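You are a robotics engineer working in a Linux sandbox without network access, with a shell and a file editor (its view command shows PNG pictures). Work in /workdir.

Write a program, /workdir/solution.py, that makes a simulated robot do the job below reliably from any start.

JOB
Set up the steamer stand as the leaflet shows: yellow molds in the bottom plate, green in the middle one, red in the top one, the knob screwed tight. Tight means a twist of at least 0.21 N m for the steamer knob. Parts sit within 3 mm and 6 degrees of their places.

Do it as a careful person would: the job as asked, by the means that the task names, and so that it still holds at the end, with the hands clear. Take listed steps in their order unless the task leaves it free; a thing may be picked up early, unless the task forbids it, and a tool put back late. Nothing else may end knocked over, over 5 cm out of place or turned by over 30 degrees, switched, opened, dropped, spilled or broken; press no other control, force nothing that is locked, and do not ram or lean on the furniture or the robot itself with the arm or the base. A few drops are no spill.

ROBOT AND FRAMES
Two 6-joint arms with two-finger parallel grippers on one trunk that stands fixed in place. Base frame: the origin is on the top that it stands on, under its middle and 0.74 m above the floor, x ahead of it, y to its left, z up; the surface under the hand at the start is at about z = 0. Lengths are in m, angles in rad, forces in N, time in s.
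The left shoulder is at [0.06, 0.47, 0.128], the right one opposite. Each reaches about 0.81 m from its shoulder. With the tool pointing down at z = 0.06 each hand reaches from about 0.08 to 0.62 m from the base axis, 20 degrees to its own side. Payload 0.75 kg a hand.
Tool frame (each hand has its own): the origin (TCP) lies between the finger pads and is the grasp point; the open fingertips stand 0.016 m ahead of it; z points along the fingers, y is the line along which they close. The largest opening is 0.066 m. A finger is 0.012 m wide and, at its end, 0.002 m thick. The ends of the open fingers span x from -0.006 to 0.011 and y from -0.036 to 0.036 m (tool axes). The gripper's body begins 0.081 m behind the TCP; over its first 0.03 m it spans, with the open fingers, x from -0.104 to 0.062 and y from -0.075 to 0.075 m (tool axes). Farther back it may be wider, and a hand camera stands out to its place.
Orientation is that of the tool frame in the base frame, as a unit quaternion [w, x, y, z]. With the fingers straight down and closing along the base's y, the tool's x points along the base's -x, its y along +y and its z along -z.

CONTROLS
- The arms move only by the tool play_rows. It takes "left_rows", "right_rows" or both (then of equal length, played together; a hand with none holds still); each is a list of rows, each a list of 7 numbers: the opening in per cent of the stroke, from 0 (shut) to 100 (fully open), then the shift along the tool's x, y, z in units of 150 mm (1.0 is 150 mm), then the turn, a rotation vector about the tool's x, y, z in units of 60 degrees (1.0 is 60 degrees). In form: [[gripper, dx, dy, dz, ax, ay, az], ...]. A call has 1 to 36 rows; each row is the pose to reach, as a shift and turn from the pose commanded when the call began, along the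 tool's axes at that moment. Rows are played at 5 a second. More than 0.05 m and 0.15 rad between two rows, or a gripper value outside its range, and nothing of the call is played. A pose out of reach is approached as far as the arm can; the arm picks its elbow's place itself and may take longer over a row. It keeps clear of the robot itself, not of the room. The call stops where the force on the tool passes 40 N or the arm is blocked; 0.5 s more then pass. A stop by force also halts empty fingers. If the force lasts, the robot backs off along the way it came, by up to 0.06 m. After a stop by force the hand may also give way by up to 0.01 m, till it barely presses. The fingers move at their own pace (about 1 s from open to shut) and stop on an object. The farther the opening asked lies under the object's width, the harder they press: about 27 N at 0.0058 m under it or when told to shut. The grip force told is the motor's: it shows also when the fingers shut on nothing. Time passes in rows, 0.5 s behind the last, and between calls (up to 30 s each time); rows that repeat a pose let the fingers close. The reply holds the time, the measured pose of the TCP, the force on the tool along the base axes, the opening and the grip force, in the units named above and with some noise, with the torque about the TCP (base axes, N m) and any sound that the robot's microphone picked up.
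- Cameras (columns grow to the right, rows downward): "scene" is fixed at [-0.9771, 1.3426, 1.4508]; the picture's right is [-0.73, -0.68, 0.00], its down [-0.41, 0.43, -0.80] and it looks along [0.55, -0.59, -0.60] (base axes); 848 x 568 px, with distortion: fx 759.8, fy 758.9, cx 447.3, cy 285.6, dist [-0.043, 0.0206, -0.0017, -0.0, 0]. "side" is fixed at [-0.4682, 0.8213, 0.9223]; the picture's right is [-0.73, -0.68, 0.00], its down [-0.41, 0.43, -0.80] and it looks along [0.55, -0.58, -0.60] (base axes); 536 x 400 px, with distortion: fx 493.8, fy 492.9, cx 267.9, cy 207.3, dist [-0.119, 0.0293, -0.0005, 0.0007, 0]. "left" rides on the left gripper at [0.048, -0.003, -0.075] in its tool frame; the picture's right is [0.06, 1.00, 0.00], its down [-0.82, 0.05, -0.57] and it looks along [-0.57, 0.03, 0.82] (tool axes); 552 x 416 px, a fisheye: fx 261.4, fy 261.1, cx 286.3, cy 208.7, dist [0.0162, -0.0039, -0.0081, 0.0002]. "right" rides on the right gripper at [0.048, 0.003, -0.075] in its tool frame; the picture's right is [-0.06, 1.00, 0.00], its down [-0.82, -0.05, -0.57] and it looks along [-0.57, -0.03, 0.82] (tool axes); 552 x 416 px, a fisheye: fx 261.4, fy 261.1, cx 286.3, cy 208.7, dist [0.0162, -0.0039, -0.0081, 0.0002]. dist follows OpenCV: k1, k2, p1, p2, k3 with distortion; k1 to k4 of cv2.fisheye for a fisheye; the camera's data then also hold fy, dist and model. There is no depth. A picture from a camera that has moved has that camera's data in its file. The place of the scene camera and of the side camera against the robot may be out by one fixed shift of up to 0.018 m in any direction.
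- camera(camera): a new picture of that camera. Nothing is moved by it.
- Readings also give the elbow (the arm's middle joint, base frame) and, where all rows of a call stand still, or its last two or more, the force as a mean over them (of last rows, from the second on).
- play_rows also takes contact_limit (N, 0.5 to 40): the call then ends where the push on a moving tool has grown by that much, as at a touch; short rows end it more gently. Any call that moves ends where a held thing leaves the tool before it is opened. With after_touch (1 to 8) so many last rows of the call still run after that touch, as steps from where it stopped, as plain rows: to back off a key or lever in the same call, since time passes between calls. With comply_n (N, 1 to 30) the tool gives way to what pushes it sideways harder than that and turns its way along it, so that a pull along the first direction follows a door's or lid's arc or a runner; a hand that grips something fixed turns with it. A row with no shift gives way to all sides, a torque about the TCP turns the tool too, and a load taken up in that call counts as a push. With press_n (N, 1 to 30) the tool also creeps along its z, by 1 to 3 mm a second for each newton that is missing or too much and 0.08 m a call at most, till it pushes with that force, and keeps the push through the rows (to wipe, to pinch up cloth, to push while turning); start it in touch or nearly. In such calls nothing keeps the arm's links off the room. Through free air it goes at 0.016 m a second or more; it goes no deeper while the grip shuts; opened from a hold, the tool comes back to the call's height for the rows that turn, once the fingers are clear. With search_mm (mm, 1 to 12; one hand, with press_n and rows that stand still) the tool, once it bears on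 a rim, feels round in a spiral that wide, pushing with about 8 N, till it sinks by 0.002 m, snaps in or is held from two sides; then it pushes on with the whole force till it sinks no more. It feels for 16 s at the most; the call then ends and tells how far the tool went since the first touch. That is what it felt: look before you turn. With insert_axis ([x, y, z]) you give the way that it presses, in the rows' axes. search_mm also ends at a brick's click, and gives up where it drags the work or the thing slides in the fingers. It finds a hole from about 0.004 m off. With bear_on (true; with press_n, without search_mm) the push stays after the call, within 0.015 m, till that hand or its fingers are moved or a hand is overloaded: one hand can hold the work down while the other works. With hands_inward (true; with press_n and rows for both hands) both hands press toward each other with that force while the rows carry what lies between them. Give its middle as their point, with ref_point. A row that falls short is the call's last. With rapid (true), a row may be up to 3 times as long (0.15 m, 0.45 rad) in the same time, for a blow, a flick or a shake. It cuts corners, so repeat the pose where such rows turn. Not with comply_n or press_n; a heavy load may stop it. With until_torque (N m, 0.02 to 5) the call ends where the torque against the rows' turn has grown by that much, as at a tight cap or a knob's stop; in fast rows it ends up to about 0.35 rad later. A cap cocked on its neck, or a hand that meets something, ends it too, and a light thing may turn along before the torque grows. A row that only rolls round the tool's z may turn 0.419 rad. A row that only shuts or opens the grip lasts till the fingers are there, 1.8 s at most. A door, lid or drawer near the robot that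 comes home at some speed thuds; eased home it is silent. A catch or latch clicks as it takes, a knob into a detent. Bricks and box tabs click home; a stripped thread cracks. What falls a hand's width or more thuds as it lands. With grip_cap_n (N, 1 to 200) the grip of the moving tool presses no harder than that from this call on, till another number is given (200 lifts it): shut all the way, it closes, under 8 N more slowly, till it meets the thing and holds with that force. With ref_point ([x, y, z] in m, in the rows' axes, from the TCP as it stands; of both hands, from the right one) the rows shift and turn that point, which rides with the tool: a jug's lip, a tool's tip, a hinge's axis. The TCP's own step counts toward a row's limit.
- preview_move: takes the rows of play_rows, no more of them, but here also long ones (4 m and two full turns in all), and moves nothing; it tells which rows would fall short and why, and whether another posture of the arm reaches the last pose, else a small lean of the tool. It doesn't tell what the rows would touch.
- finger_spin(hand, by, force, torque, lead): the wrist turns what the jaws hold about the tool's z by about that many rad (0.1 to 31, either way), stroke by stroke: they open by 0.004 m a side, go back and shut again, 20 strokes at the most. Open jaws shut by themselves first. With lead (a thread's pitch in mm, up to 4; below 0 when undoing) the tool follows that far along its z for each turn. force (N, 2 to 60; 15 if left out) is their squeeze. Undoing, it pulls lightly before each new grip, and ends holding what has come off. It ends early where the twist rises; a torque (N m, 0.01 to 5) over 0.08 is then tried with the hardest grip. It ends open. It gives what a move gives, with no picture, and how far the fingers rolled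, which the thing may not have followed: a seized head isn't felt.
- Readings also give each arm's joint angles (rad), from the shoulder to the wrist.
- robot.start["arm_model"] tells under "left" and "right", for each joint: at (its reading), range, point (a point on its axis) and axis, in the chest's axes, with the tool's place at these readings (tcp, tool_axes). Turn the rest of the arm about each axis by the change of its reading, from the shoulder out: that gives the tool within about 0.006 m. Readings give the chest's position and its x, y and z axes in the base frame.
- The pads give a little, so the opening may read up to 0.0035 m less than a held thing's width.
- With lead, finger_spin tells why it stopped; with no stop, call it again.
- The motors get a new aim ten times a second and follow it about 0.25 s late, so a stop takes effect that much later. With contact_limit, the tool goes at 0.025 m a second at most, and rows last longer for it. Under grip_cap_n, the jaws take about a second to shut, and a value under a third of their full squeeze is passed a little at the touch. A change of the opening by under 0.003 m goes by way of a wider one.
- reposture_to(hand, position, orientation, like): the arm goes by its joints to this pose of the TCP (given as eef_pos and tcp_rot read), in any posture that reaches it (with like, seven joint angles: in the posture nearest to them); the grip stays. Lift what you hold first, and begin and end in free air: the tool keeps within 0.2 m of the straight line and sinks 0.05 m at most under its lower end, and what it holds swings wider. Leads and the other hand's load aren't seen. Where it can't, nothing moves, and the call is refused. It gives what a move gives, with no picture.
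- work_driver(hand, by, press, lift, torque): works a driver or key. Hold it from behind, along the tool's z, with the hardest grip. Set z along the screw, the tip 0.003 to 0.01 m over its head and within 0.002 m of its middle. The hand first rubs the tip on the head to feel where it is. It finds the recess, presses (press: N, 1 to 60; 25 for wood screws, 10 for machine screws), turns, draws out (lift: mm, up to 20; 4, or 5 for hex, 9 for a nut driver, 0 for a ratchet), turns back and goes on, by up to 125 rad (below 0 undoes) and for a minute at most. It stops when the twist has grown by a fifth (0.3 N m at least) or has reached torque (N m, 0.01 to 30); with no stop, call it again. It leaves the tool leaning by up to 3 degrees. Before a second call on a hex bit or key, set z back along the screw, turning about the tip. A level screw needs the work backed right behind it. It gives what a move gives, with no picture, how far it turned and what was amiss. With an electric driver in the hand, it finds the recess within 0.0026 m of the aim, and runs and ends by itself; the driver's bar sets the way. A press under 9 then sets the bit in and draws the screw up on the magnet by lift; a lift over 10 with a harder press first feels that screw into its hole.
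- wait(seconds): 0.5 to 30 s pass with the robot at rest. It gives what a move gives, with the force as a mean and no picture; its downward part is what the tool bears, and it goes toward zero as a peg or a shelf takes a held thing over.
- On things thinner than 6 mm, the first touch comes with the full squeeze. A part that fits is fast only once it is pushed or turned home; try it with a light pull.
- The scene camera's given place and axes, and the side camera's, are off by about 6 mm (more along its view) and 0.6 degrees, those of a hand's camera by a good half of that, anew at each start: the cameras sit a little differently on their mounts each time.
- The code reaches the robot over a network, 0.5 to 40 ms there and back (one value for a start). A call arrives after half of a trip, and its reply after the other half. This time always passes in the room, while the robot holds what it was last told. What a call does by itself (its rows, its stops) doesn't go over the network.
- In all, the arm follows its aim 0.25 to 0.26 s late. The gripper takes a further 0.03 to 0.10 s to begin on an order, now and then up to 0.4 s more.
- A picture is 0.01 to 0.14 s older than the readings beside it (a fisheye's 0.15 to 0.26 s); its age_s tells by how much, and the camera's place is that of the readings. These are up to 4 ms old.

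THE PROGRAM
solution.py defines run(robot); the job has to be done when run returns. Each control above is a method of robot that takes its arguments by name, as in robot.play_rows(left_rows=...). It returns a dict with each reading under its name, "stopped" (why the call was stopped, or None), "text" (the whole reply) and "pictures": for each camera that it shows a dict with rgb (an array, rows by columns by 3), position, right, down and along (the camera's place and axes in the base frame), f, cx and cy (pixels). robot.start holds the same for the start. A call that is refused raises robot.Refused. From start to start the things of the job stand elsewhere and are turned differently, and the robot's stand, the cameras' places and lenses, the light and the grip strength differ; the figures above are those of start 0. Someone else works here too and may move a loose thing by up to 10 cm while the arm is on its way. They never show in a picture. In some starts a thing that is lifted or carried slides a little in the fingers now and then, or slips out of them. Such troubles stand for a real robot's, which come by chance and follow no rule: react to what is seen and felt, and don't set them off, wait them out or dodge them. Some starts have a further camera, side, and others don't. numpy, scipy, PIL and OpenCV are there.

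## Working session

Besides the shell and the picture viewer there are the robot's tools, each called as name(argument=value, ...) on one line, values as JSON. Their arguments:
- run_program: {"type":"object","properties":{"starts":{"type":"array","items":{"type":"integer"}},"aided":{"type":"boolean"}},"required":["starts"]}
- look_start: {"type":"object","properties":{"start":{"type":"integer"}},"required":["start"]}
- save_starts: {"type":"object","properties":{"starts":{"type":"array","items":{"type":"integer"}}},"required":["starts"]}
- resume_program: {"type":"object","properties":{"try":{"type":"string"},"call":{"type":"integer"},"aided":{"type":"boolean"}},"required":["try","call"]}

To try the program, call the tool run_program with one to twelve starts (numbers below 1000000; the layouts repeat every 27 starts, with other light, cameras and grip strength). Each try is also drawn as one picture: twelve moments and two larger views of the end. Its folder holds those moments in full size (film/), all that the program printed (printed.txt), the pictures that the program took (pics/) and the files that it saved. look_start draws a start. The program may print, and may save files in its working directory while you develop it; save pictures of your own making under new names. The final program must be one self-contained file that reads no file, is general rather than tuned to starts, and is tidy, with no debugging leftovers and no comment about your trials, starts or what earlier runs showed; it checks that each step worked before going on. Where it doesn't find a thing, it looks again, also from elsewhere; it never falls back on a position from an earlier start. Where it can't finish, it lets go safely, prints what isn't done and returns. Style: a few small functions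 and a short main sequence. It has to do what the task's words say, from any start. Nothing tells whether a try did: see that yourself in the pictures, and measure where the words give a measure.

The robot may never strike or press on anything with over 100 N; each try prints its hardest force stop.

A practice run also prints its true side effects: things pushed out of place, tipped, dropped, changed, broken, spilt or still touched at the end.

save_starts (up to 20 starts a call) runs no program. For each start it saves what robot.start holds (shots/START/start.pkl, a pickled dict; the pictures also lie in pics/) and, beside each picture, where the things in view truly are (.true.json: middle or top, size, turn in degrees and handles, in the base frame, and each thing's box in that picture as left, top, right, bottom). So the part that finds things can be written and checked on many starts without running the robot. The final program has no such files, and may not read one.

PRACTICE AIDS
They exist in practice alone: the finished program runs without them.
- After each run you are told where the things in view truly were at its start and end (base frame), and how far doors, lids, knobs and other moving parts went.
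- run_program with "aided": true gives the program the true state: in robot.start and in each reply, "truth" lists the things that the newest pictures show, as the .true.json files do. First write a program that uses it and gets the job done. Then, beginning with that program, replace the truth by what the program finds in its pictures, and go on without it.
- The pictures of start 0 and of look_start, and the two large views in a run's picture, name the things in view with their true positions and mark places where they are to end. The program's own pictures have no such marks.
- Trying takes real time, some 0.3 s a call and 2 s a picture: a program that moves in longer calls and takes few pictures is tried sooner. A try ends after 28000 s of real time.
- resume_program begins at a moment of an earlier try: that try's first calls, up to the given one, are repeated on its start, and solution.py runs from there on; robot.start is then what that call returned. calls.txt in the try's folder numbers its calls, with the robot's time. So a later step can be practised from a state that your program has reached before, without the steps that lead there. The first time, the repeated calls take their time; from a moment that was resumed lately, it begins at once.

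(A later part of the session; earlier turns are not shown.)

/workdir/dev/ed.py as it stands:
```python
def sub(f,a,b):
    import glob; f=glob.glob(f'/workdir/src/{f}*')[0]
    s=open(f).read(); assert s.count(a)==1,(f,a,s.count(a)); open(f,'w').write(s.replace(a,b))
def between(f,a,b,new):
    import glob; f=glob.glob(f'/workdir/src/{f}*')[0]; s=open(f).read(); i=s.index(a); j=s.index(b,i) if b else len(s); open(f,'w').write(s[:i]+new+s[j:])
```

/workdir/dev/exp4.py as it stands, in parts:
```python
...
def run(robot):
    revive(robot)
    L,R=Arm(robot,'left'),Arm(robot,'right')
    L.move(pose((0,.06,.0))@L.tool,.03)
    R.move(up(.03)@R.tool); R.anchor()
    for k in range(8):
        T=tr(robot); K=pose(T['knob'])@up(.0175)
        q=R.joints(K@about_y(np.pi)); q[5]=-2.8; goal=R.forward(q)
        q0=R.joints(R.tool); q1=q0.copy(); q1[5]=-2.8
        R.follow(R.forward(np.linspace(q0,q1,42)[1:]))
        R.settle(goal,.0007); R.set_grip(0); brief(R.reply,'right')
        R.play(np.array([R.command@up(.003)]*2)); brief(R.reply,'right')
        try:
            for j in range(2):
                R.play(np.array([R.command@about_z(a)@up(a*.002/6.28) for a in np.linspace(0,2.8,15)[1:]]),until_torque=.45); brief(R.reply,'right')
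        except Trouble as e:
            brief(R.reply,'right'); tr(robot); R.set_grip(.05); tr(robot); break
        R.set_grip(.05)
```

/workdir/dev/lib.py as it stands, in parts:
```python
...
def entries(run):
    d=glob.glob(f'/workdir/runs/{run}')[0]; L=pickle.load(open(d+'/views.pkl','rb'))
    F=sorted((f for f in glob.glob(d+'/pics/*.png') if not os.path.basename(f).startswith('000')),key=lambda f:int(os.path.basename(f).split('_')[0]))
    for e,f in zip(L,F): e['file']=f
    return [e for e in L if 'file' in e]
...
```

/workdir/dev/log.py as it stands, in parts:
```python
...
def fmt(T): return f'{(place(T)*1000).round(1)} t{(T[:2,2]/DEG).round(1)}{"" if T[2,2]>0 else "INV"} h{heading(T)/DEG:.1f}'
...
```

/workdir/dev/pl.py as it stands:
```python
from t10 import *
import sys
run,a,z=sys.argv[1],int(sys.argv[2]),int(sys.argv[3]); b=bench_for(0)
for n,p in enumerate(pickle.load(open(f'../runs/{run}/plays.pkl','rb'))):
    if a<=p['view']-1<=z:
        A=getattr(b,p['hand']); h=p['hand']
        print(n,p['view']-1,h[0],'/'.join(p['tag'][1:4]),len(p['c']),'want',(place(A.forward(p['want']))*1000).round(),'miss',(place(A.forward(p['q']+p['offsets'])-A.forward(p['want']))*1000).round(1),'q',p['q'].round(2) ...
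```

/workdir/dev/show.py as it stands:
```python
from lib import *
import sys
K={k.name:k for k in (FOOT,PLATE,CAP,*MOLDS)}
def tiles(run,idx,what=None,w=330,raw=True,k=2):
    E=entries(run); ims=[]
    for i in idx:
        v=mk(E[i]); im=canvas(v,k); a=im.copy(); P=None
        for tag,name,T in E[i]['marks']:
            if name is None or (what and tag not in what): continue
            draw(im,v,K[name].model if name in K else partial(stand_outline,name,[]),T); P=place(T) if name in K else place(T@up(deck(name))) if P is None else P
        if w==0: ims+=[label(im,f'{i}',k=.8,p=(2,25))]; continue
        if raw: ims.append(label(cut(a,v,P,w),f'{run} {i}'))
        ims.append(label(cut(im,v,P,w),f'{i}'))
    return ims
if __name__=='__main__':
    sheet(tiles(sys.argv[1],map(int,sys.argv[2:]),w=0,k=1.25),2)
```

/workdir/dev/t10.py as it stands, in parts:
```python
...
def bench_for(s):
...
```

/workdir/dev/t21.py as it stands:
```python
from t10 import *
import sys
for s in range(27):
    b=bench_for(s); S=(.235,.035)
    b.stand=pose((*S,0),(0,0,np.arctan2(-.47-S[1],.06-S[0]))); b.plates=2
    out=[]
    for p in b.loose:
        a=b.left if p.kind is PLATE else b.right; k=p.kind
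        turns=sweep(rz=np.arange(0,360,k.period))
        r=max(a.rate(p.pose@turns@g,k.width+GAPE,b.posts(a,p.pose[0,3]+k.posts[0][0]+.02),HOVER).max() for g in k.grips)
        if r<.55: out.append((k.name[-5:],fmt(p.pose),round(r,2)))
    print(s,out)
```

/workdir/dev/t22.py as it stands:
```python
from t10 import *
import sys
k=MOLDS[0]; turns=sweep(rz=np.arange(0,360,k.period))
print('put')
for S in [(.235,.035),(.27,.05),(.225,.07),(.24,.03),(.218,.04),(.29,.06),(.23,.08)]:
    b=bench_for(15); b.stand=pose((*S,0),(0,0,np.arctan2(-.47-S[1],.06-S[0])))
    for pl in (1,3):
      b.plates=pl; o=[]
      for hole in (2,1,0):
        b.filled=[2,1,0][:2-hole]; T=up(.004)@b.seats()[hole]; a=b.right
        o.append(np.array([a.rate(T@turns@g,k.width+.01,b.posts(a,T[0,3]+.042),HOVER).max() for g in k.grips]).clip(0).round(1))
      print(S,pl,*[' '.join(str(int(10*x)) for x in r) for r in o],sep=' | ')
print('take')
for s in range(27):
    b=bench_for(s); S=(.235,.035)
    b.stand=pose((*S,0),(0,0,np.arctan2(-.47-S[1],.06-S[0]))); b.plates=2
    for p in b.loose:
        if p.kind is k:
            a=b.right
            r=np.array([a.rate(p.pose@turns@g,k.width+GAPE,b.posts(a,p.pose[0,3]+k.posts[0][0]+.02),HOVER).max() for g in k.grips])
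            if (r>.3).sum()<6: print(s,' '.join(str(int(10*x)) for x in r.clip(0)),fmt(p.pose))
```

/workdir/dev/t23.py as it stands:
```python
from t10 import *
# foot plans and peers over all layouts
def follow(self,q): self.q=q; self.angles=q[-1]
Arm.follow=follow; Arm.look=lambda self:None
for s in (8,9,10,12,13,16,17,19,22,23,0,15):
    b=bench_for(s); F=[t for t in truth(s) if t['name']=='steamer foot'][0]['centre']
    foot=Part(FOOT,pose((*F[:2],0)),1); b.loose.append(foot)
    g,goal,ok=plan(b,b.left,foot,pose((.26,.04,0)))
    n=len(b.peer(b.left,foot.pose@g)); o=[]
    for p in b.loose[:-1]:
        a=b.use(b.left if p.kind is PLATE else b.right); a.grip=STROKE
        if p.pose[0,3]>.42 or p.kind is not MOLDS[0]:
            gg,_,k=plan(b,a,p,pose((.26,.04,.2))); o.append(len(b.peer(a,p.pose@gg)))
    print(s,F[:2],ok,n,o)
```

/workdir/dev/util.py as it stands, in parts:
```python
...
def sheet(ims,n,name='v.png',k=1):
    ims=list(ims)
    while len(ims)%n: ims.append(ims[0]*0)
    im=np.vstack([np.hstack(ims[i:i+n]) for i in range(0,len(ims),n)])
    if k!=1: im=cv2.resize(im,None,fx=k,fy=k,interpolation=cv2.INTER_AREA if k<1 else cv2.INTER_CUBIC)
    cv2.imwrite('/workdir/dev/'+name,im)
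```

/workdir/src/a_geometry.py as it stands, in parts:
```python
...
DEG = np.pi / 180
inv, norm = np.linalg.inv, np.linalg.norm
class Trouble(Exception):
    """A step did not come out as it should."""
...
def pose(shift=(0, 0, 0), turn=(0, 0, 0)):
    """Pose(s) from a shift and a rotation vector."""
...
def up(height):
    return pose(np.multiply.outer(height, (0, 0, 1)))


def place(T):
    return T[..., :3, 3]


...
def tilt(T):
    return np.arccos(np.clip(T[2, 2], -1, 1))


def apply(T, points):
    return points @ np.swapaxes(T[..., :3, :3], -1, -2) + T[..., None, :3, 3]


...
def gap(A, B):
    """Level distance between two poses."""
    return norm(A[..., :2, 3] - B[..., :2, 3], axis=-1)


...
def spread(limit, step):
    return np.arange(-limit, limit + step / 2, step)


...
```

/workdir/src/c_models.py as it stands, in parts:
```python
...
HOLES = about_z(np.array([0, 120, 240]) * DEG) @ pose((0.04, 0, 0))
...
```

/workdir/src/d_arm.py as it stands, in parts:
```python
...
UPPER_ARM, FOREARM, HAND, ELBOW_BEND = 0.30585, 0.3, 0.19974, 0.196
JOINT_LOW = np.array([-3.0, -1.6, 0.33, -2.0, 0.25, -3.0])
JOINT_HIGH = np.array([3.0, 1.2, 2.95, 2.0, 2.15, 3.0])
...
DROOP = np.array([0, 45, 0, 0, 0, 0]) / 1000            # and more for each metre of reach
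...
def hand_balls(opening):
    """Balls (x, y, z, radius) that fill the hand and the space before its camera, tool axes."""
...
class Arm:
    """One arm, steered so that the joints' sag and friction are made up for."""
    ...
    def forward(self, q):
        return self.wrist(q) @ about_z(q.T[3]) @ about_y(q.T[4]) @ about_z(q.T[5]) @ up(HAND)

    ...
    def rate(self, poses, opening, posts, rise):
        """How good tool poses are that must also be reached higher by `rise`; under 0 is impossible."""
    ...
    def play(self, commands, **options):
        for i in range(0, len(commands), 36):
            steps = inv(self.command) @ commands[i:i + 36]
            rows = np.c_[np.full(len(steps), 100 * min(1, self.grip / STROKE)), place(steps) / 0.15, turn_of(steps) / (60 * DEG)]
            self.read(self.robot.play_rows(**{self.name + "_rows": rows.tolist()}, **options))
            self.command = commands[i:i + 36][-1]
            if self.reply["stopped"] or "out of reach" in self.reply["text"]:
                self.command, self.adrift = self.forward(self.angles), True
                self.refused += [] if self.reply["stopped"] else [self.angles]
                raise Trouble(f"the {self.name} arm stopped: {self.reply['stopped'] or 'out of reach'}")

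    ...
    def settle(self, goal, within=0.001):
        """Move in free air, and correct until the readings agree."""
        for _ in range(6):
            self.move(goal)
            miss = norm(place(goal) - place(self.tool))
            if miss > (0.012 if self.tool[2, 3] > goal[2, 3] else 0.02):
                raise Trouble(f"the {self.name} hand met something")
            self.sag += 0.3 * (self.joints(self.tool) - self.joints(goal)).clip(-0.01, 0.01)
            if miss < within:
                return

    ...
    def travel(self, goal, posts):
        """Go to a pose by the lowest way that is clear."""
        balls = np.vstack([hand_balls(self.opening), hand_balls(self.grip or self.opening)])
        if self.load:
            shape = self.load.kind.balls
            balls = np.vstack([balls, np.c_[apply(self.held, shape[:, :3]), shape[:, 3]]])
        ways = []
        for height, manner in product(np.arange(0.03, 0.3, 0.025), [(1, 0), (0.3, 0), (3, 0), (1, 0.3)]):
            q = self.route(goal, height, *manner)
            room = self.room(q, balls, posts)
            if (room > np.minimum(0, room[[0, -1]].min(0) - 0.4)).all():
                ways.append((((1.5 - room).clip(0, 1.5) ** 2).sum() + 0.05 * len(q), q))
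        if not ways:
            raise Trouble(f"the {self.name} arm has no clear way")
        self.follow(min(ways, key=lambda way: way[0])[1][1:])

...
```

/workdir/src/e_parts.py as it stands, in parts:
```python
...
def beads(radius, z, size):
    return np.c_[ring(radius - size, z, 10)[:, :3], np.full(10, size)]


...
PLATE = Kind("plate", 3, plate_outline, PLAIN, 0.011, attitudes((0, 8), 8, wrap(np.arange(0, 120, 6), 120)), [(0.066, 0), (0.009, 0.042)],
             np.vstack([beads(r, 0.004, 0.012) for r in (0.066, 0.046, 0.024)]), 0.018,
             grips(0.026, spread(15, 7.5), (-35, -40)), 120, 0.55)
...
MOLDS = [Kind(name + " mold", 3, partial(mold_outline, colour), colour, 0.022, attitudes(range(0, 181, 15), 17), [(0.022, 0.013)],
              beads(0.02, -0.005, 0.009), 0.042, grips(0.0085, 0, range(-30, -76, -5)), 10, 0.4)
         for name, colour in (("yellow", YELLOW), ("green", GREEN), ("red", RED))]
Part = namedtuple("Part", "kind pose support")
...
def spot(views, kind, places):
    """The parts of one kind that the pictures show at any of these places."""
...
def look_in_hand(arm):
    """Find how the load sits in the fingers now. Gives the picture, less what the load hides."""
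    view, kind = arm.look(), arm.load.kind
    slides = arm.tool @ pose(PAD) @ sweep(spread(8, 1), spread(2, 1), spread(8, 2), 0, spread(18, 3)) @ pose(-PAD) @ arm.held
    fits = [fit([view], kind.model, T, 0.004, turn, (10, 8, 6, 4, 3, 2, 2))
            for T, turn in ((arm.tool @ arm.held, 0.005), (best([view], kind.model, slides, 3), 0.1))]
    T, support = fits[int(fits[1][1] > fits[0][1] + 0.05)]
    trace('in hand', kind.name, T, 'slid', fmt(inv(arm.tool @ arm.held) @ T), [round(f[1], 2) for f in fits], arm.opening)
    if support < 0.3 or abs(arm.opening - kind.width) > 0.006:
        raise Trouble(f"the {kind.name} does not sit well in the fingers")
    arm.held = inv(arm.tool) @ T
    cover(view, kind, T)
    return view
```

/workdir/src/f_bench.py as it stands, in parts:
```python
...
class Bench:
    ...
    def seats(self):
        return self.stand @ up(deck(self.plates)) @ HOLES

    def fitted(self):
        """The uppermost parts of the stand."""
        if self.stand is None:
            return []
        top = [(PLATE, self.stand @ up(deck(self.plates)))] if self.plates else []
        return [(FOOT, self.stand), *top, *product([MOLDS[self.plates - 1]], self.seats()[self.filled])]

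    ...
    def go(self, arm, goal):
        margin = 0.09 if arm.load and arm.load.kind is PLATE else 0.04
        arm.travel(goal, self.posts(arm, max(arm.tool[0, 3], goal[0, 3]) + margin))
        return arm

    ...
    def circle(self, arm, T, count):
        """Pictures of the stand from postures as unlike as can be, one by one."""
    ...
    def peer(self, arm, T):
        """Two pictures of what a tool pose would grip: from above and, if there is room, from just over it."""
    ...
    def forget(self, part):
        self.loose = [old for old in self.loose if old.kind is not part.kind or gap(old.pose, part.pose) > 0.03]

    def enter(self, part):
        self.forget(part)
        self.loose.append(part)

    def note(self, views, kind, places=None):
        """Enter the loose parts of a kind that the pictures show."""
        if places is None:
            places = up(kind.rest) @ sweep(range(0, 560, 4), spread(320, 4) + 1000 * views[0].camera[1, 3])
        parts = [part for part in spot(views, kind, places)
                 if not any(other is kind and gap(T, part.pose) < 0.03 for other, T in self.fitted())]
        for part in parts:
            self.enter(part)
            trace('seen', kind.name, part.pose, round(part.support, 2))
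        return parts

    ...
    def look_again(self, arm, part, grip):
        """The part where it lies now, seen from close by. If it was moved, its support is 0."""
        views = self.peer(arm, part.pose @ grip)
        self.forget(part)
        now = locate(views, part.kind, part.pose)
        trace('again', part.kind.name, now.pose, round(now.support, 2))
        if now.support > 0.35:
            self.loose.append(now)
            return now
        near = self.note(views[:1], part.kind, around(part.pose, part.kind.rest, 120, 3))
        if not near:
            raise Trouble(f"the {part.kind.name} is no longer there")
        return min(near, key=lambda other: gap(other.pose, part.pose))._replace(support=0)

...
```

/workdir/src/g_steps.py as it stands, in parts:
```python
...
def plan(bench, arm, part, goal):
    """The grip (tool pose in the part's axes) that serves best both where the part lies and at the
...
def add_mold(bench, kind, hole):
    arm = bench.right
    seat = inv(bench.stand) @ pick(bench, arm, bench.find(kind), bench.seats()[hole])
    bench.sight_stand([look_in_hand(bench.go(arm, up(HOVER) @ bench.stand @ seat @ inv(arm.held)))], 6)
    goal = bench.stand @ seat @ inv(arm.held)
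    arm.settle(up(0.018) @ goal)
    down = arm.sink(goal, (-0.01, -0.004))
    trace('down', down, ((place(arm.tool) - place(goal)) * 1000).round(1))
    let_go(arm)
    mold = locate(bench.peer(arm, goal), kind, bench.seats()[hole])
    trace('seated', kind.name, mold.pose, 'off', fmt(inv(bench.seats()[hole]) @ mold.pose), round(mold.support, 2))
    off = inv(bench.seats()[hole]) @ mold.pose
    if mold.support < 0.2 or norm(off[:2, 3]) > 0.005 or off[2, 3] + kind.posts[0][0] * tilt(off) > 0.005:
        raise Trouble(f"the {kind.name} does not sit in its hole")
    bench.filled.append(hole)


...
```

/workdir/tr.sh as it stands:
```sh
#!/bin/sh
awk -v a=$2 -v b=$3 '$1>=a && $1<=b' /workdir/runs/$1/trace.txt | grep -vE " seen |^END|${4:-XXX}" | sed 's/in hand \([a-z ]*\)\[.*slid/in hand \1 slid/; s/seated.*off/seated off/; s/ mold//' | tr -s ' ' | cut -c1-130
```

View /workdir/dev/v.png

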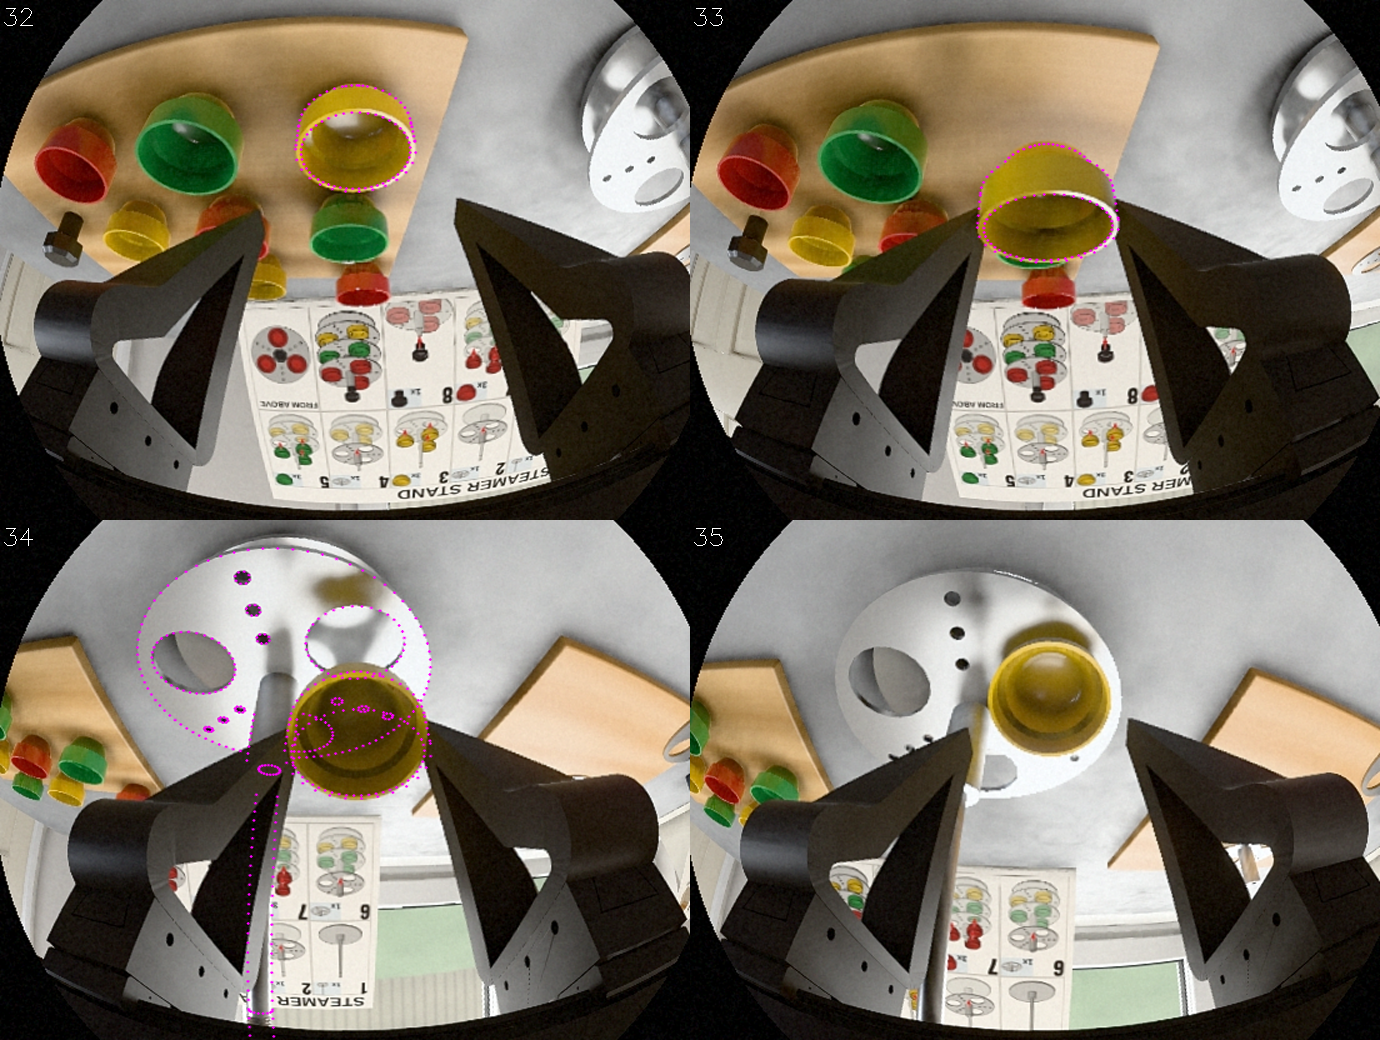

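```bash
cd /workdir && grep -n TROUBLE runs/026_start127/trace.txt | cut -c1-80 | head -3; n=$(grep TROUBLE runs/026_start127/trace.txt | head -1 | cut -d' ' -f1); ./tr.sh 026_start127 $((n-6)) $((n+1)) TROUBLE; cd dev; python3 pl.py 026_start127 $((n-1)) $((n+10)) | cut -c1-170 | head -16;  python3 -c "
from show import *
E=entries('026_start127')
for i in ($n-2,$n-1,$n): print(i,[(t['centre'],t['tilt'],t['yaw']) for t in E[i]['truth'] if t['name'] in ('batter mold','steamer plate') and t['centre'][2]>.04])
sheet(tiles('026_start127',[$n-1,$n],w=0,k=1.25),2)"
```

```text
87:65 TROUBLE the right hand met something
88:65 TROUBLE the right arm has no clear way
89:65 TROUBLE the right arm has no clear way
59 stand 2 [270.5 52. -2.7] t[0. 0.] h-109.3 [] 0.76
60 stand 2 [269.2 50.7 -2.5] t[-0. 0.] h-114.1 [] 0.68
60 line -0.0449
61 stand 2 [270. 51.4 -0.3] t[-0.3 0.1] h-114.6 [] 0.71
61 shares [0. 0. 0.]
61 plan green 0 0.92 0.91
63 again green [ 267.4 -187.7 25.9] t[-0.5 0.4] h0.6 0.65
64 in hand green slid [ 0.4 -0.1 -1.2] t[-0.2 0.1] h-0.0 [0.69, 0.71] 0.0426
65 in hand green slid [-0. 0. -0.1] t[0.1 0. ] h0.0 [0.69, 0.65] 0.0426
65 stand 2 [268.4 50.7 -0.7] t[-0. 0.1] h-115.0 [] 0.78
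185 64 r follow/travel/go 33 want [244.  84. 131.] miss [ 0.1  6.4 26.1] q [ 1.42  0.95  0.35 -0.5   1.73  1.17] F [1.6, 8.3, 5.8] 0.0426  
186 65 r follow/move/settle 8 want [243.  83. 114.] miss [ 0.5  8.2 31.2] q [ 1.42  0.97  0.35 -0.5   1.73  1.18] F [1.2, 8.0, 4.7] 0.0426  
187 65 r follow/move/free_hands 5 want [241.  75. 125.] miss [-0.7 -0.3 -4.6] q [ 1.42  1.04  0.31 -0.51  1.83  1.13] F [0.1, 3.6, -1.9] 0.0426  
188 65 r follow/move/free_hands 5 want [237.  56. 104.] miss [-2.5  2.   5. ] q [ 1.42  1.06  0.31 -0.53  1.92  1.08] F [0.5, -2.7, 0.8] 0.0411  
189 65 r follow/move/free_hands 5 want [232.  40.  95.] miss [ 0.9 10.6 13.5] q [ 1.43  1.04  0.37 -0.54  1.92  1.08] F [-0.4, 0.9, 10.1] 0.0411  SHORT
190 65 r follow/move/free_hands 5 want [230.  34.  95.] miss [1.6 0.4 7.8] q [ 1.42  1.08  0.33 -0.57  2.02  1.  ] F [2.0, 8.9, 6.0] 0.041  
191 65 r follow/travel/go 43 want [ 268. -190.   65.] miss [-33.8 212.9  39. ] q [ 1.42  1.1   0.3  -0.61  2.09  0.95] F [2.4, -2.4, 4.5] 0.041  SHORT
192 65 r follow/move/free_hands 5 want [234.  11.  94.] miss [ 0.3 11.1 10.4] q [ 1.42  1.1   0.3  -0.61  2.1   0.95] F [3.1, 8.1, 7.1] 0.041  SHORT
193 65 r follow/move/free_hands 5 want [235.  10.  93.] miss [-0.5  9.8  9.9] q [ 1.42  1.11  0.29 -0.62  2.11  0.93] F [2.4, 5.0, 6.7] 0.041  SHORT
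194 65 r follow/move/free_hands 5 want [235.  10.  92.] miss [-2.9  2.3  9.3] q [ 1.42  1.16  0.23 -0.67  2.18  0.83] F [1.7, 3.0, 2.7] 0.041  
195 65 r follow/travel/go 42 want [ 268. -190.   65.] miss [ 87.  117.7 226.7] q [ 0.76  0.68  0.37  0.52  2.06 -1.12] F [-2.3, -3.3, -2.8] 0.041 stopped in row 36 (right
196 65 r follow/move/free_hands 5 want [350. -75. 275.] miss [ 0.  -0.3  6.8] q [ 0.76  0.8   0.2   0.58  2.19 -1.01] F [-0.9, -0.6, -4.1] 0.041  
197 65 r follow/travel/go 17 want [ 268. -190.   65.] miss [0.6 1.1 0.1] q [ 0.66  0.08  2.14  0.63  0.94 -1.88] F [3.1, 4.3, -1.3] 0.041  
198 65 r follow/move/sink 5 want [ 268. -190.   57.] miss [ 0.8  0.4 -0.8] q [ 0.65  0.11  2.15  0.64  0.92 -1.9 ] F [-0.3, 0.6, 2.1] 0.041  
199 65 r follow/move/sink 3 want [ 268. -190.   53.] miss [ 0.9  0.5 -0.7] q [ 0.65  0.11  2.15  0.65  0.91 -1.91] F [0.2, 1.2, 1.3] 0.041  
200 65 r follow/move/sink 3 want [ 268. -190.   49.] miss [ 0.3  0.1 -1. ] q [ 0.65  0.12  2.16  0.66  0.89 -1.92] F [0.8, 0.7, 2.3] 0.041  
63 [([0.269, 0.051, 0.053], 0, -24.0), ([0.27, 0.051, 0.098], 0, -145.0)]
64 [([0.269, 0.051, 0.053], 0, -24.0), ([0.267, -0.188, 0.053], 0, -91.0), ([0.27, 0.051, 0.098], 0, -145.0)]
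65 [([0.269, 0.051, 0.053], 0, -24.0), ([0.248, 0.09, 0.139], 3, -78.0), ([0.27, 0.051, 0.098], 0, -145.0)]
```

View /workdir/dev/v.png

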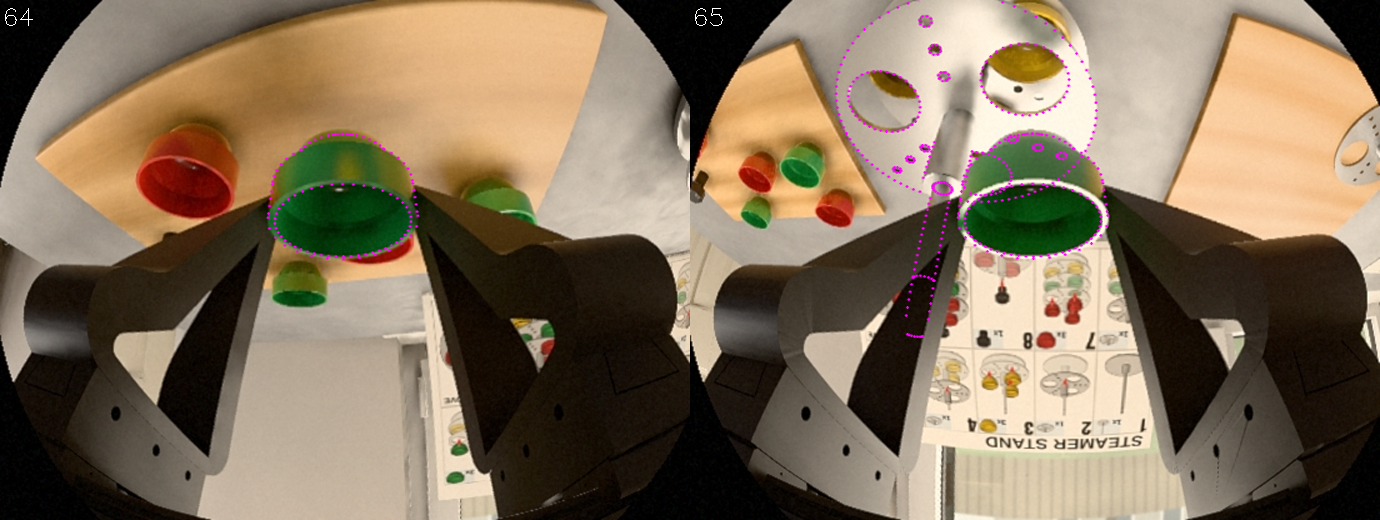

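```bash
cd /workdir && grep -h offsets runs/026*/trace.txt runs/025*/trace.txt | tr -s ' ' | cut -c1-140; cd dev; python3 - <<'E'
import pickle,numpy as np
np.set_printoptions(suppress=True,linewidth=200)
P=pickle.load(open('../runs/026_start127/plays.pkl','rb'))
p=P[185]; print(p['sag'].round(3)); print(p['c'][-16:].round(2)[:, 1:3].T)
for n in range(184,192): print(P[n]['reply']['right_joint angles'],P[n]['q'].round(2),P[n]['c'][-1].round(2), [l[:200] for l in P[n]['reply']['text'].split('\n') if 'hand' in l])
for r in ('026_start126','026_start133'):
  for n,p in enumerate(pickle.load(open(f'../runs/{r}/plays.pkl','rb'))):
    if 'out of reach' in p['reply']['text']: print(r,n,p['tag'],p['c'][-1].round(2),p['q'].round(2),[l[:200] for l in p['reply']['text'].split('\n') if 'hand' in l])
E
```

```text
16 offsets [ 0.3 0.3 0. 0.5 0. 2.4 0.1 0.5 -1.1 0.4 0.6 -2.7] [0.2252 0.0702] [7, 7] [0.39 0.96 1.93]
16 offsets [ 0.1 0.5 -0.7 0.5 0.9 -2. 0.3 0.2 0.5 -1.2 -1.1 -1.3] [0.2459 0.0501] [7, 7] [0.4 0.88 1.57]
17 offsets [-0.2 0.4 -0.9 0.6 -0.7 2.9 -1.3 0.8 -1.4 1.9 2.3 0.2] [ 0.3631 -0.0076] [7, 7] [0.61 1.4 2.37]
16 offsets [ 0.3 0.2 -0.3 0.6 0.5 3.6 -1.6 -0.4 0.1 4.7 -1. -0.4] [0.3219 0.0136] [7, 7] [0.35 0.86 1.7 ]
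16 offsets [ 0.3 0.4 -0.2 0.2 2.6 -0.1 1.2 0.1 -0. -2.1 1. 1.5] [0.263 0.0287] [7, 7] [0.44 1.04 2.23]
17 offsets [ 0.1 0.4 -0.3 0.8 0.4 -0.7 -0. 0.2 -0.5 0.1 0.8 2.6] [0.4404 0.088 ] [7, 6] [0.37 1.3 2.51]
16 offsets [-1.3 0.6 -0.6 2.3 -2.4 4.8 -0. 1.1 -0.8 -2.6 1.7 -2.6] [0.2089 0.0074] [7, 7] [0.57 1.22 2.33]
16 offsets [ 0.2 -0.2 0.1 -3.1 -1.8 0.6 0.8 0.6 -0.1 -4.5 1.2 -1.9] [0.2528 0.0398] [7, 6] [0.6 1.38 3.89]
16 offsets [ 0.5 0.5 -0.8 -1.6 0. -3.4 1. 0.7 -0.4 -2.3 -1.7 1.2] [0.347 0.048] [7, 7] [0.5 1.35 2.14]
17 offsets [ 0.1 0.2 -0.2 1.3 -2.5 -3.1 -1.6 -0.1 -0. 3.3 -2.7 3.6] [ 0.3704 -0.0287] [7, 7] [0.67 1.36 2.1 ]
16 offsets [ 0.4 -0.4 0.2 0.2 1.6 1.1 0.7 0. 0.2 -1.3 0.2 -0.1] [0.1499 0.0613] [7, 7] [0.48 1.23 2.19]
16 offsets [ 1.4 0.5 -1. -2.4 3.3 0.6 0.9 0.4 -0.1 -1.9 -0.9 -0.2] [0.2836 0.0031] [7, 7] [0.6 1.22 2.41]
16 offsets [ 0.1 0.5 -0.2 0.4 0.2 2.8 -0.2 0.3 -0.8 0.7 0.3 -3.5] [0.225 0.0698] [7, 7] [0.38 0.95 1.74]
16 offsets [-0.9 0.6 -0.2 3.2 0.4 -2.4 -1.6 0.6 -1.2 2.8 3.5 0.3] [0.2038 0.0645] [6, 7] [0.66 1.67 3.2 ]
16 offsets [-0.4 -0. 0.2 1.6 -0.5 -2.7 -1.2 0. -0.3 2.3 1.6 1.2] [0.1507 0.0693] [7, 7] [0.43 0.88 1.86]
17 offsets [-1.3 0.3 0.2 4.3 0.8 5.3 -1. 0. -0.8 3.5 2. -1.4] [0.3837 0.0351] [6, 7] [0.47 1.04 2.26]
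16 offsets [ 0.2 0.2 0.2 0.9 -0.5 0.8 -0.1 0.2 -0.3 0.7 -0.9 2.4] [0.1619 0.0493] [7, 7] [0.38 1.05 2.28]
17 offsets [ 0.4 0.5 -0.5 -1.9 -2.1 -2.1 -2. 0. -0.2 2.4 1.6 2. ] [ 0.3545 -0.0084] [6, 7] [0.46 0.98 2.14]
16 offsets [-1. 0.5 0.2 4. 1.5 -0.9 1.2 0.8 -1.2 0.7 -1.9 1.1] [0.1734 0.0808] [6, 7] [0.7 1.41 2.28]
17 offsets [-1. 0.2 -0.1 3.9 0.8 1.3 1.5 0.4 0.1 -2.8 -2.9 -2.1] [0.3933 0.0417] [7, 7] [0.67 1.76 3.71]
[-0.    -0.005  0.01   0.001  0.    -0.001]
[[0.3  0.37 0.45 0.53 0.61 0.69 0.77 0.84 0.87 0.9  0.86 0.8  0.76 0.74 0.74 0.74]
 [1.03 0.93 0.83 0.72 0.62 0.51 0.4  0.32 0.33 0.33 0.38 0.48 0.63 0.73 0.8  0.8 ]]
[1.234, 0.056, 0.0, 2.154, -0.649, 0.939, 1.74] [ 1.23  0.06  2.15 -0.65  0.94  1.74] [ 1.23  0.03  2.14 -0.66  0.94  1.74] []
[1.415, 1.108, 0.0, 0.037, -0.522, 1.864, 1.094] [ 1.42  0.95  0.35 -0.5   1.73  1.17] [ 1.42  0.74  0.8  -0.52  1.44  1.31] []
[1.415, 1.129, 0.0, 0.035, -0.517, 1.862, 1.105] [ 1.42  0.97  0.35 -0.5   1.73  1.18] [ 1.42  0.74  0.86 -0.52  1.39  1.34] []
[1.415, 1.157, 0.0, 0.068, -0.529, 1.939, 1.061] [ 1.42  1.04  0.31 -0.51  1.83  1.13] [ 1.42  0.98  0.33 -0.51  1.82  1.13] []
[1.422, 1.18, 0.0, 0.075, -0.555, 2.021, 1.011] [ 1.42  1.06  0.31 -0.53  1.92  1.08] [ 1.42  1.03  0.33 -0.53  1.91  1.08] []
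[1.426, 1.208, 0.0, 0.028, -0.579, 2.072, 0.976] [ 1.43  1.04  0.37 -0.54  1.92  1.08] [ 1.42  1.06  0.33 -0.55  1.99  1.03] ['right hand out of reach, approached as far as the arm can: row 2 (row 2: joint 2, 3 at its end (1 is at the shoulder); short by 0.017 m and 0.07 rad)']
[1.422, 1.22, 0.0, 0.044, -0.613, 2.145, 0.908] [ 1.42  1.08  0.33 -0.57  2.02  1.  ] [ 1.43  1.06  0.33 -0.57  2.03  1.01] []
[1.421, 1.206, 0.0, 0.094, -0.646, 2.178, 0.876] [ 1.42  1.1   0.3  -0.61  2.09  0.95] [ 0.65  0.08  2.14  0.64  0.94 -1.89] ['right hand out of reach, approached as far as the arm can: row 2 (row 2: joint 2, 3, 5 at its end (1 is at the shoulder); short by 0.006 m and 0.035 rad)']
026_start126 534 ['set_grip', 'let_go', 'free_hands', 'tighten'] [-1.14  0.39  1.14 -0.    1.58 -2.5 ] [-1.13  0.39  1.14 -0.    1.57 -2.51] ["left hand out of reach, approached as far as the arm can: row 1 (row 1: the arm can't take that pose from this posture; short by 0.0 m and 0.052 rad)"]
026_start133 465 ['set_grip', 'let_go', 'free_hands', 'tighten'] [-1.18  0.33  1.27  0.    1.55 -2.52] [-1.18  0.31  1.25 -0.    1.55 -2.54] ["left hand out of reach, approached as far as the arm can: row 1 (row 1: the arm can't take that pose from this posture; short by 0.0 m and 0.052 rad)"]
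```

```bash
cd /workdir/dev && python3 - <<'E'
from ed import *
sub('d_','[-3.0, -1.6, 0.33,','[-3.0, -1.6, 0.47,')
sub('d_','''            if self.reply["stopped"] or "out of reach" in self.reply["text"]:
                self.command, self.adrift = self.forward(self.angles), True
                self.refused += [] if self.reply["stopped"] else [self.angles]
''','''            short = any(words in self.reply["text"] for words in ("would meet", "at its end"))
            if short:
                self.refused.append(self.angles)
            if short or self.reply["stopped"]:
                self.command, self.adrift = self.forward(self.angles), True
''')
sub('d_','''        balls = np.vstack([hand_balls(self.opening), hand_balls(self.grip or self.opening)])
''','''        if self.rate(goal[None], self.grip or self.opening, posts, 0)[0] < -0.5:
            raise Trouble(f"the {self.name} hand has no room")
        balls = np.vstack([hand_balls(self.opening), hand_balls(self.grip or self.opening)])
''')
sub('e_','spread(8, 2), 0, spread(18, 3))','spread(8, 2), 0, spread(36, 3))')
sub('f_','''    def enter(self, part):
        self.forget(part)
        self.loose.append(part)
''','''    def enter(self, part):
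        """Keep a loose part in mind. A mold that sits askew in a hole is best gripped as if it were level."""
        if self.plates and gap(self.seats(), part.pose).min() < 0.012 and tilt(part.pose) < 35 * DEG:
            part = part._replace(pose=pose(place(part.pose)))
        self.forget(part)
        self.loose.append(part)
        return part
''')
sub('f_','''        parts = [part for part in spot(views, kind, places)
                 if not any(other is kind and gap(T, part.pose) < 0.03 for other, T in self.fitted())]
        for part in parts:
            self.enter(part)
''','''        parts = [self.enter(part) for part in spot(views, kind, places)
                 if not any(other is kind and gap(T, part.pose) < 0.03 for other, T in self.fitted())]
        for part in parts:
''')
sub('f_','''            self.loose.append(now)
            return now
''','''            return self.enter(now)
''')
sub('g_','''    arm.settle(up(0.018) @ goal)
''','''    bench.go(arm, up(0.025) @ goal).settle(up(0.018) @ goal)
''')
sub('z_','range(6)','range(8)')
E
cd ..; ./build.sh; cd dev; cat > t32.py <<'E'
from t10 import *
def follow(self,q): self.q=q; self.angles=q[-1]
Arm.follow=follow; Arm.look=lambda s:print('   look',fmt(s.tool),s.angles.round(2)) if V else 0
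V=0
for S in ((.2257,.0686),(.27,.05),(.232,.035),(.28,.045)):
 for tier in (1,2,3):
  out=[]
  for hole in (2,1,0):
    b=bench_for(0); b.loose=[p for p in b.loose if p.kind is not PLATE]; a=b.right
    b.stand=pose((*S,0),(0,0,np.arctan2(-.47-S[1],.06-S[0])-.05)); b.plates=tier; b.filled=[2,1,0][:2-hole]
    p=b.enter(Part(MOLDS[0],b.seats()[hole]@pose((.002,-.002,.006),(0,.36,0)),1))
    try:
        next(b.circle(a,b.stand,1))
        grip,goal,ok=plan(b,a,p,b.seats()[hole])
        b.peer(a,p.pose@grip); b.peer(a,p.pose@grip)
        a.grip=.06; b.go(a,up(.025)@p.pose@grip)
        out.append(ok)
    except Trouble as e: out.append(str(e))
  print(S,tier,out)
E
(python3 t21.py | grep -v '\[\]' | cut -c1-200; python3 t22.py > /tmp/t22b.txt; python3 t23.py > /tmp/t23b.txt; python3 t32.py ) & python3 t20.py 1 2>&1 | cut -c1-200; wait; diff /tmp/t22a.txt /tmp/t22b.txt | cut -c1-200 | head -20;  diff /tmp/t23a.txt /tmp/t23b.txt | cut -c1-200 | head -30
```

```text
9 [('plate', '[222. 427.  13.] t[0. 0.] h3.0', np.float64(0.41))]
10 [('plate', '[211. 444.  13.] t[0. 0.] h93.0', np.float64(0.36))]
(0.2257, 0.0686) 1 [np.False_, np.True_, np.True_]
(0.2257, 0.0686) 2 [np.False_, np.True_, np.True_]
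(0.2257, 0.0686) 3 [np.True_, np.True_, np.True_]
(0.27, 0.05) 1 [np.False_, np.True_, np.True_]
(0.27, 0.05) 2 [np.False_, np.True_, np.True_]
(0.27, 0.05) 3 [np.True_, np.True_, np.True_]
(0.232, 0.035) 1 [np.False_, np.True_, np.True_]
(0.232, 0.035) 2 [np.False_, np.True_, np.True_]
(0.232, 0.035) 3 [np.True_, np.True_, np.True_]
(0.28, 0.045) 1 [np.False_, np.True_, np.True_]
(0.28, 0.045) 2 [np.False_, np.True_, np.True_]
(0.28, 0.045) 3 [np.True_, np.True_, np.True_]
0 plate 0/1 fetch True [-0.21  0.   28.    0.11  0.16] 27 [0.06 0.47 0.12 0.19] [ 0.   1.6 -0.8] [ 0.4 -0.2  2.4 -0.3  1.4  2.7] [-0.3  1.4  2.7]
0 plate 0/1 True [-1.16  0.07 31.    0.09  0.16] 0 [0.06 0.47 0.12 0.19] [-0.3  1.4  2.7] [ 0.4 -0.2  2.4 -0.4  1.4  2.6] [ 0.3  1.  -0.6]
6  mold 3/2 False [ 0.94  0.02 32.    0.07  0.13] 28 [0.   0.   0.04 2.  ] [-0.6  1.3  2.2] [ 1.5  0.7  0.6 -0.5  1.6  1.1] [-0.6  1.4  1.2]
9 plate 0/2 True [-0.06  0.09 31.    0.11  0.16] 0 [0.06 0.47 0.12 0.19] [-0.2  1.5  2.9] [-0.1 -0.1  2.3 -0.2  1.5  2.8] [ 0.4  1.  -0.8]
10 plate 0/2 True [-1.86  0.04 35.    0.11  0.09] 0 [0.06 0.47 0.12 0.19] [ 0.2  1.5 -2.9] [-0.4 -0.1  2.3  0.2  1.5 -2.8] [ 0.1  0.9 -0.3]
10  mold 1/2 False [-0.93 15.65 41.    0.09  0.12] 27 [0.22 0.07 0.   0.18] [-0.6  0.9  1.5] [ 1.4  0.8  0.6 -0.5  1.8  1. ] [-0.5  1.3  1.4]
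14  mold 1/2 False [-1.29 15.65 42.    0.11  0.16] 31 [0.22 0.07 0.   0.18] [ 0.6  1.  -1.8] [ 1.5  0.9  0.5 -0.5  1.8  1.1] [-0.5  1.4  1.4]
14  mold 1/2 False [-1.5  15.65 39.    0.11  0.16] 28 [0.22 0.07 0.   0.18] [ 0.6  1.  -1.7] [ 1.5  0.8  0.5 -0.5  1.8  1. ] [-0.5  1.4  1.4]
14  mold 2/2 False [-0.7  15.65 37.    0.1   0.1 ] 27 [0.22 0.07 0.   0.18] [-0.6  1.   1.8] [ 1.4  0.8  0.6 -0.5  1.8  1.2] [-0.5  1.5  1.4]
17  mold 1/2 False [-0.92 15.65 35.    0.11  0.09] 24 [0.27 0.05 0.   0.18] [-0.5  1.5  2.2] [ 1.4  0.8  0.5 -0.6  1.9  1.2] [-0.6  1.4  1.5]
17  mold 3/2 False [ 1.72  0.02 30.    0.06  0.11] 29 [0.27 0.05 0.01 0.16] [-0.7  1.3  2.3] [ 1.5  0.7  0.9 -0.7  1.4  1.3] [-0.7  1.4  1.3]
18  mold 3/1 False [ 1.79  0.53 40.    0.11  0.15] 39 [0.22 0.07 0.01 0.17] [-0.7  1.3  2.3] [ 1.   0.7  0.9  0.7  1.4 -1.3] [ 0.7  1.4 -1.3]
22 plate 0/1 fetch False [-0.49  0.   31.    0.11  0.15] 30 [0.06 0.47 0.12 0.19] [ 0.   1.6 -0.8] [ 0.4 -0.2  2.4 -0.4  1.4  2.6] [-0.4  1.4  2.6]
22 plate 0/1 True [-0.92  0.05 27.    0.08  0.16] 0 [0.06 0.47 0.12 0.19] [-0.4  1.4  2.6] [ 0.4 -0.2  2.4 -0.4  1.4  2.6] [ 0.1  0.9 -0.1]
22  mold 1/2 False [-1.01 15.65 37.    0.1   0.11] 25 [0.22 0.07 0.   0.18] [-0.6  1.2  1.8] [ 1.4  0.8  0.6 -0.5  1.8  1.2] [-0.5  1.3  1.4]
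22  mold 2/2 False [-0.02 15.65 34.    0.08  0.13] 24 [0.22 0.07 0.   0.18] [-0.6  1.   1.7] [ 1.5  0.8  0.6 -0.5  1.8  1.1] [-0.5  1.4  1.3]
24  mold 1/2 False [-0.99 15.65 36.    0.11  0.09] 26 [0.24 0.04 0.   0.18] [-0.6  1.2  2. ] [ 1.5  0.9  0.5 -0.7  2.   1.4] [-0.6  1.5  1.7]
24  mold 1/2 False [-0.81 15.65 32.    0.11  0.09] 21 [0.24 0.04 0.   0.18] [-0.7  1.   1.8] [ 1.5  0.8  0.6 -0.7  1.9  1.4] [-0.6  1.5  1.7]
24  mold 2/2 True [ 0.07  0.01 35.    0.04  0.11] 29 [0.24 0.04 0.   0.18] [-0.6  0.9  1.7] [ 1.4  0.7  0.6 -0.5  1.7  1.3] [-0.5  1.5  1.5]
25  mold 1/2 False [-1.16 15.11 35.    0.11  0.11] 23 [0.27 0.05 0.   0.18] [-0.6  1.3  2. ] [ 1.4  0.8  0.6 -0.6  1.8  1.2] [-0.6  1.3  1.5]
25  mold 2/2 False [-0.44 15.65 33.    0.08  0.13] 22 [0.27 0.05 0.   0.18] [-0.6  1.   1.7] [ 1.4  0.7  0.6 -0.5  1.8  1.1] [-0.5  1.4  1.3]
26  mold 3/2 False [ 0.99  0.04 39.    0.04  0.12] 35 [0.   0.   0.04 2.  ] [-0.8  1.   1.9] [ 1.5  0.7  0.6 -0.5  1.5  1.1] [-0.6  1.3  1.2]
26  mold 1/2 False [-2.27 15.65 42.    0.09  0.11] 30 [0.22 0.07 0.   0.18] [-0.6  1.   1.8] [ 1.4  0.8  0.6 -0.5  1.8  1.1] [-0.5  1.3  1.4]
26  mold 3/2 False [ 0.99  0.03 34.    0.05  0.12] 30 [0.   0.   0.04 2.  ] [-0.7  1.   1.8] [ 1.5  0.7  0.6 -0.5  1.5  1.1] [-0.6  1.3  1.2]
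702 [[-2.27  0.    5.    0.    0.04]
 [ 0.85  0.   11.    0.03  0.06]
 [ 1.74  0.   24.    0.11  0.13]
 [ 5.46  1.3  37.    0.11  0.16]
 [ 5.7  15.65 46.    0.11  0.16]]
5c5
< (0.27, 0.05) | 3 | 9 9 9 9 8 7 3 3 0 0 | 9 9 9 9 9 9 9 9 8 6 | 10 10 9 9 9 9 9 9 9 8
---
> (0.27, 0.05) | 3 | 7 8 9 9 8 7 3 3 0 0 | 7 8 9 9 9 9 9 9 8 6 | 10 10 9 9 9 9 9 9 9 8
7c7
< (0.225, 0.07) | 3 | 8 7 5 0 0 0 0 0 0 0 | 8 9 9 9 9 9 9 9 8 8 | 10 10 9 9 9 9 9 9 9 8
---
> (0.225, 0.07) | 3 | 6 7 5 0 0 0 0 0 0 0 | 6 8 9 9 9 9 9 9 8 8 | 10 10 9 9 9 9 9 9 9 8
13c13
< (0.29, 0.06) | 3 | 5 7 9 9 9 9 8 7 4 0 | 5 7 9 9 9 9 9 8 7 5 | 10 10 9 9 9 9 9 9 9 8
---
> (0.29, 0.06) | 3 | 5 7 8 8 9 9 8 7 4 0 | 5 7 8 8 9 9 9 8 7 5 | 10 10 9 9 9 9 9 9 9 8
15c15
< (0.23, 0.08) | 3 | 5 8 7 1 0 0 0 0 0 0 | 5 8 9 9 9 9 9 8 8 8 | 10 10 9 9 9 9 9 9 9 8
---
> (0.23, 0.08) | 3 | 5 7 7 1 0 0 0 0 0 0 | 5 7 8 9 9 9 9 8 8 8 | 10 10 9 9 9 9 9 9 9 8
4,12d3
< 12 [0.407, -0.057] True 2 [2, 2, 2, 2, 2]
< 13 [0.388, 0.033] True 2 [2, 2, 2, 2]
< 16 [0.358, -0.009] True 2 [2, 2, 2, 2, 2]
< 17 [0.319, 0.012] True 2 [2, 2, 2, 2, 2]
< 19 [0.381, 0.074] True 2 [2, 2, 2, 2]
< 22 [0.344, 0.046] True 2 [2, 2, 2, 2]
< 23 [0.357, -0.031] True 2 [2, 2, 2, 2]
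< 0 [0.223, 0.068] True 2 [2, 2, 2, 2]
< 15 [0.158, 0.048] True 2 [2, 2, 2, 2, 2]Traceback (most recent call last):
  File "/workdir/dev/t23.py", line 9, in <module>
    n=len(b.peer(b.left,foot.pose@g)); o=[]
          ~~~~~~^^^^^^^^^^^^^^^^^^^^
  File "/workdir/src/f_bench.py", line 80, in peer
    return [self.go(arm, goal).look() for goal in (top, hover)]
            ~~~~~~~^^^^^^^^^^^
  File "/workdir/src/f_bench.py", line 44, in go
    arm.travel(goal, self.posts(arm, max(arm.tool[0, 3], goal[0, 3]) + margin))
    ~~~~~~~~~~^^^^^^^^^^^^^^^^^^^^^^^^^^^^^^^^^^^^^^^^^^^^^^^^^^^^^^^^^^^^^^^^^
  File "/workdir/src/d_arm.py", line 172, in travel
    raise Trouble(f"the {self.name} hand has no room")
lib.Trouble: the left hand has no room
```

```bash
cd /workdir/dev && cat > t33.py <<'E'
from t10 import *
import glob,sys
b=bench_for(0); A=b.right
for d in sorted(glob.glob(f'../runs/{sys.argv[1]}*')):
    run=d.split('/')[-1]; P=pickle.load(open(d+'/plays.pkl','rb')); E=entries(run); out=[]
    for p in P:
        if p['load'] and 'mold' in p['load'] and p['tag'][2]=='travel' and len(p['c'])>12 and p['view']<len(E):
            S=[m[2] for m in E[p['view']]['marks'] if m[0]=='stand']
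            if not S: continue
            q=p['c']+p['offsets']; q=q+p['sag']+np.outer(gap(A.forward(q),pose(A.shoulder)),DROOP)
            q=np.array([np.interp(np.arange(0,len(q)-1,.25),np.arange(len(q)),a) for a in q.T]).T
            held=E[p['view']-1]['held']; sh=np.vstack([beads(.022,.011,.002),beads(.022,.002,.002),beads(.016,-.009,.004)])
            balls=np.vstack([hand_balls(.042),np.c_[apply(held,sh[:,:3]),sh[:,3]]]); pts=apply(A.forward(q),balls[:,:3])
            dist=np.hypot((norm(pts[...,:2]-S[0][:2,3],axis=-1)-.004).clip(0),(pts[...,2]-.181).clip(0))-balls[:,3]
            hole=gap(S[0]@HOLES,A.forward(q[-1])@held).argmin()
            if hole==2: out.append(f'{dist.min()*1000:.0f}/{p["c"][:,2].min():.2f}')
    print(run,*out)
E
python3 t33.py 02[56]
```

```text
025_start0 8/0.39 3/0.33
025_start1 14/0.93 12/0.42 14/0.62
025_start11 3/0.49 6/0.32 8/0.32
025_start13 13/0.68 6/0.32 6/0.32
025_start15 9/0.47 9/0.49 9/0.51
025_start37 3/0.40 2/0.43 10/0.53
025_start4 10/0.33 10/0.44 8/0.69
025_start8 11/0.46 3/0.46 8/0.31
026_start108 -1/0.33
026_start114 16/0.88 11/0.65 9/0.69
026_start124 12/0.38 2/0.34 4/0.35
026_start125 14/0.49 6/0.31 7/0.32 -2/0.92
026_start126 13/0.83 8/0.44 12/0.39
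026_start127 11/0.92 3/0.32
026_start128 12/0.78 12/0.60 13/0.58
026_start129 8/0.31 13/0.52 13/0.54
026_start130 17/0.96 7/0.32 9/0.32
026_start131 9/0.47 2/0.32 10/0.49
026_start133 11/0.52 6/0.31 7/0.31
026_start134 13/1.02 11/0.32 10/0.32
```

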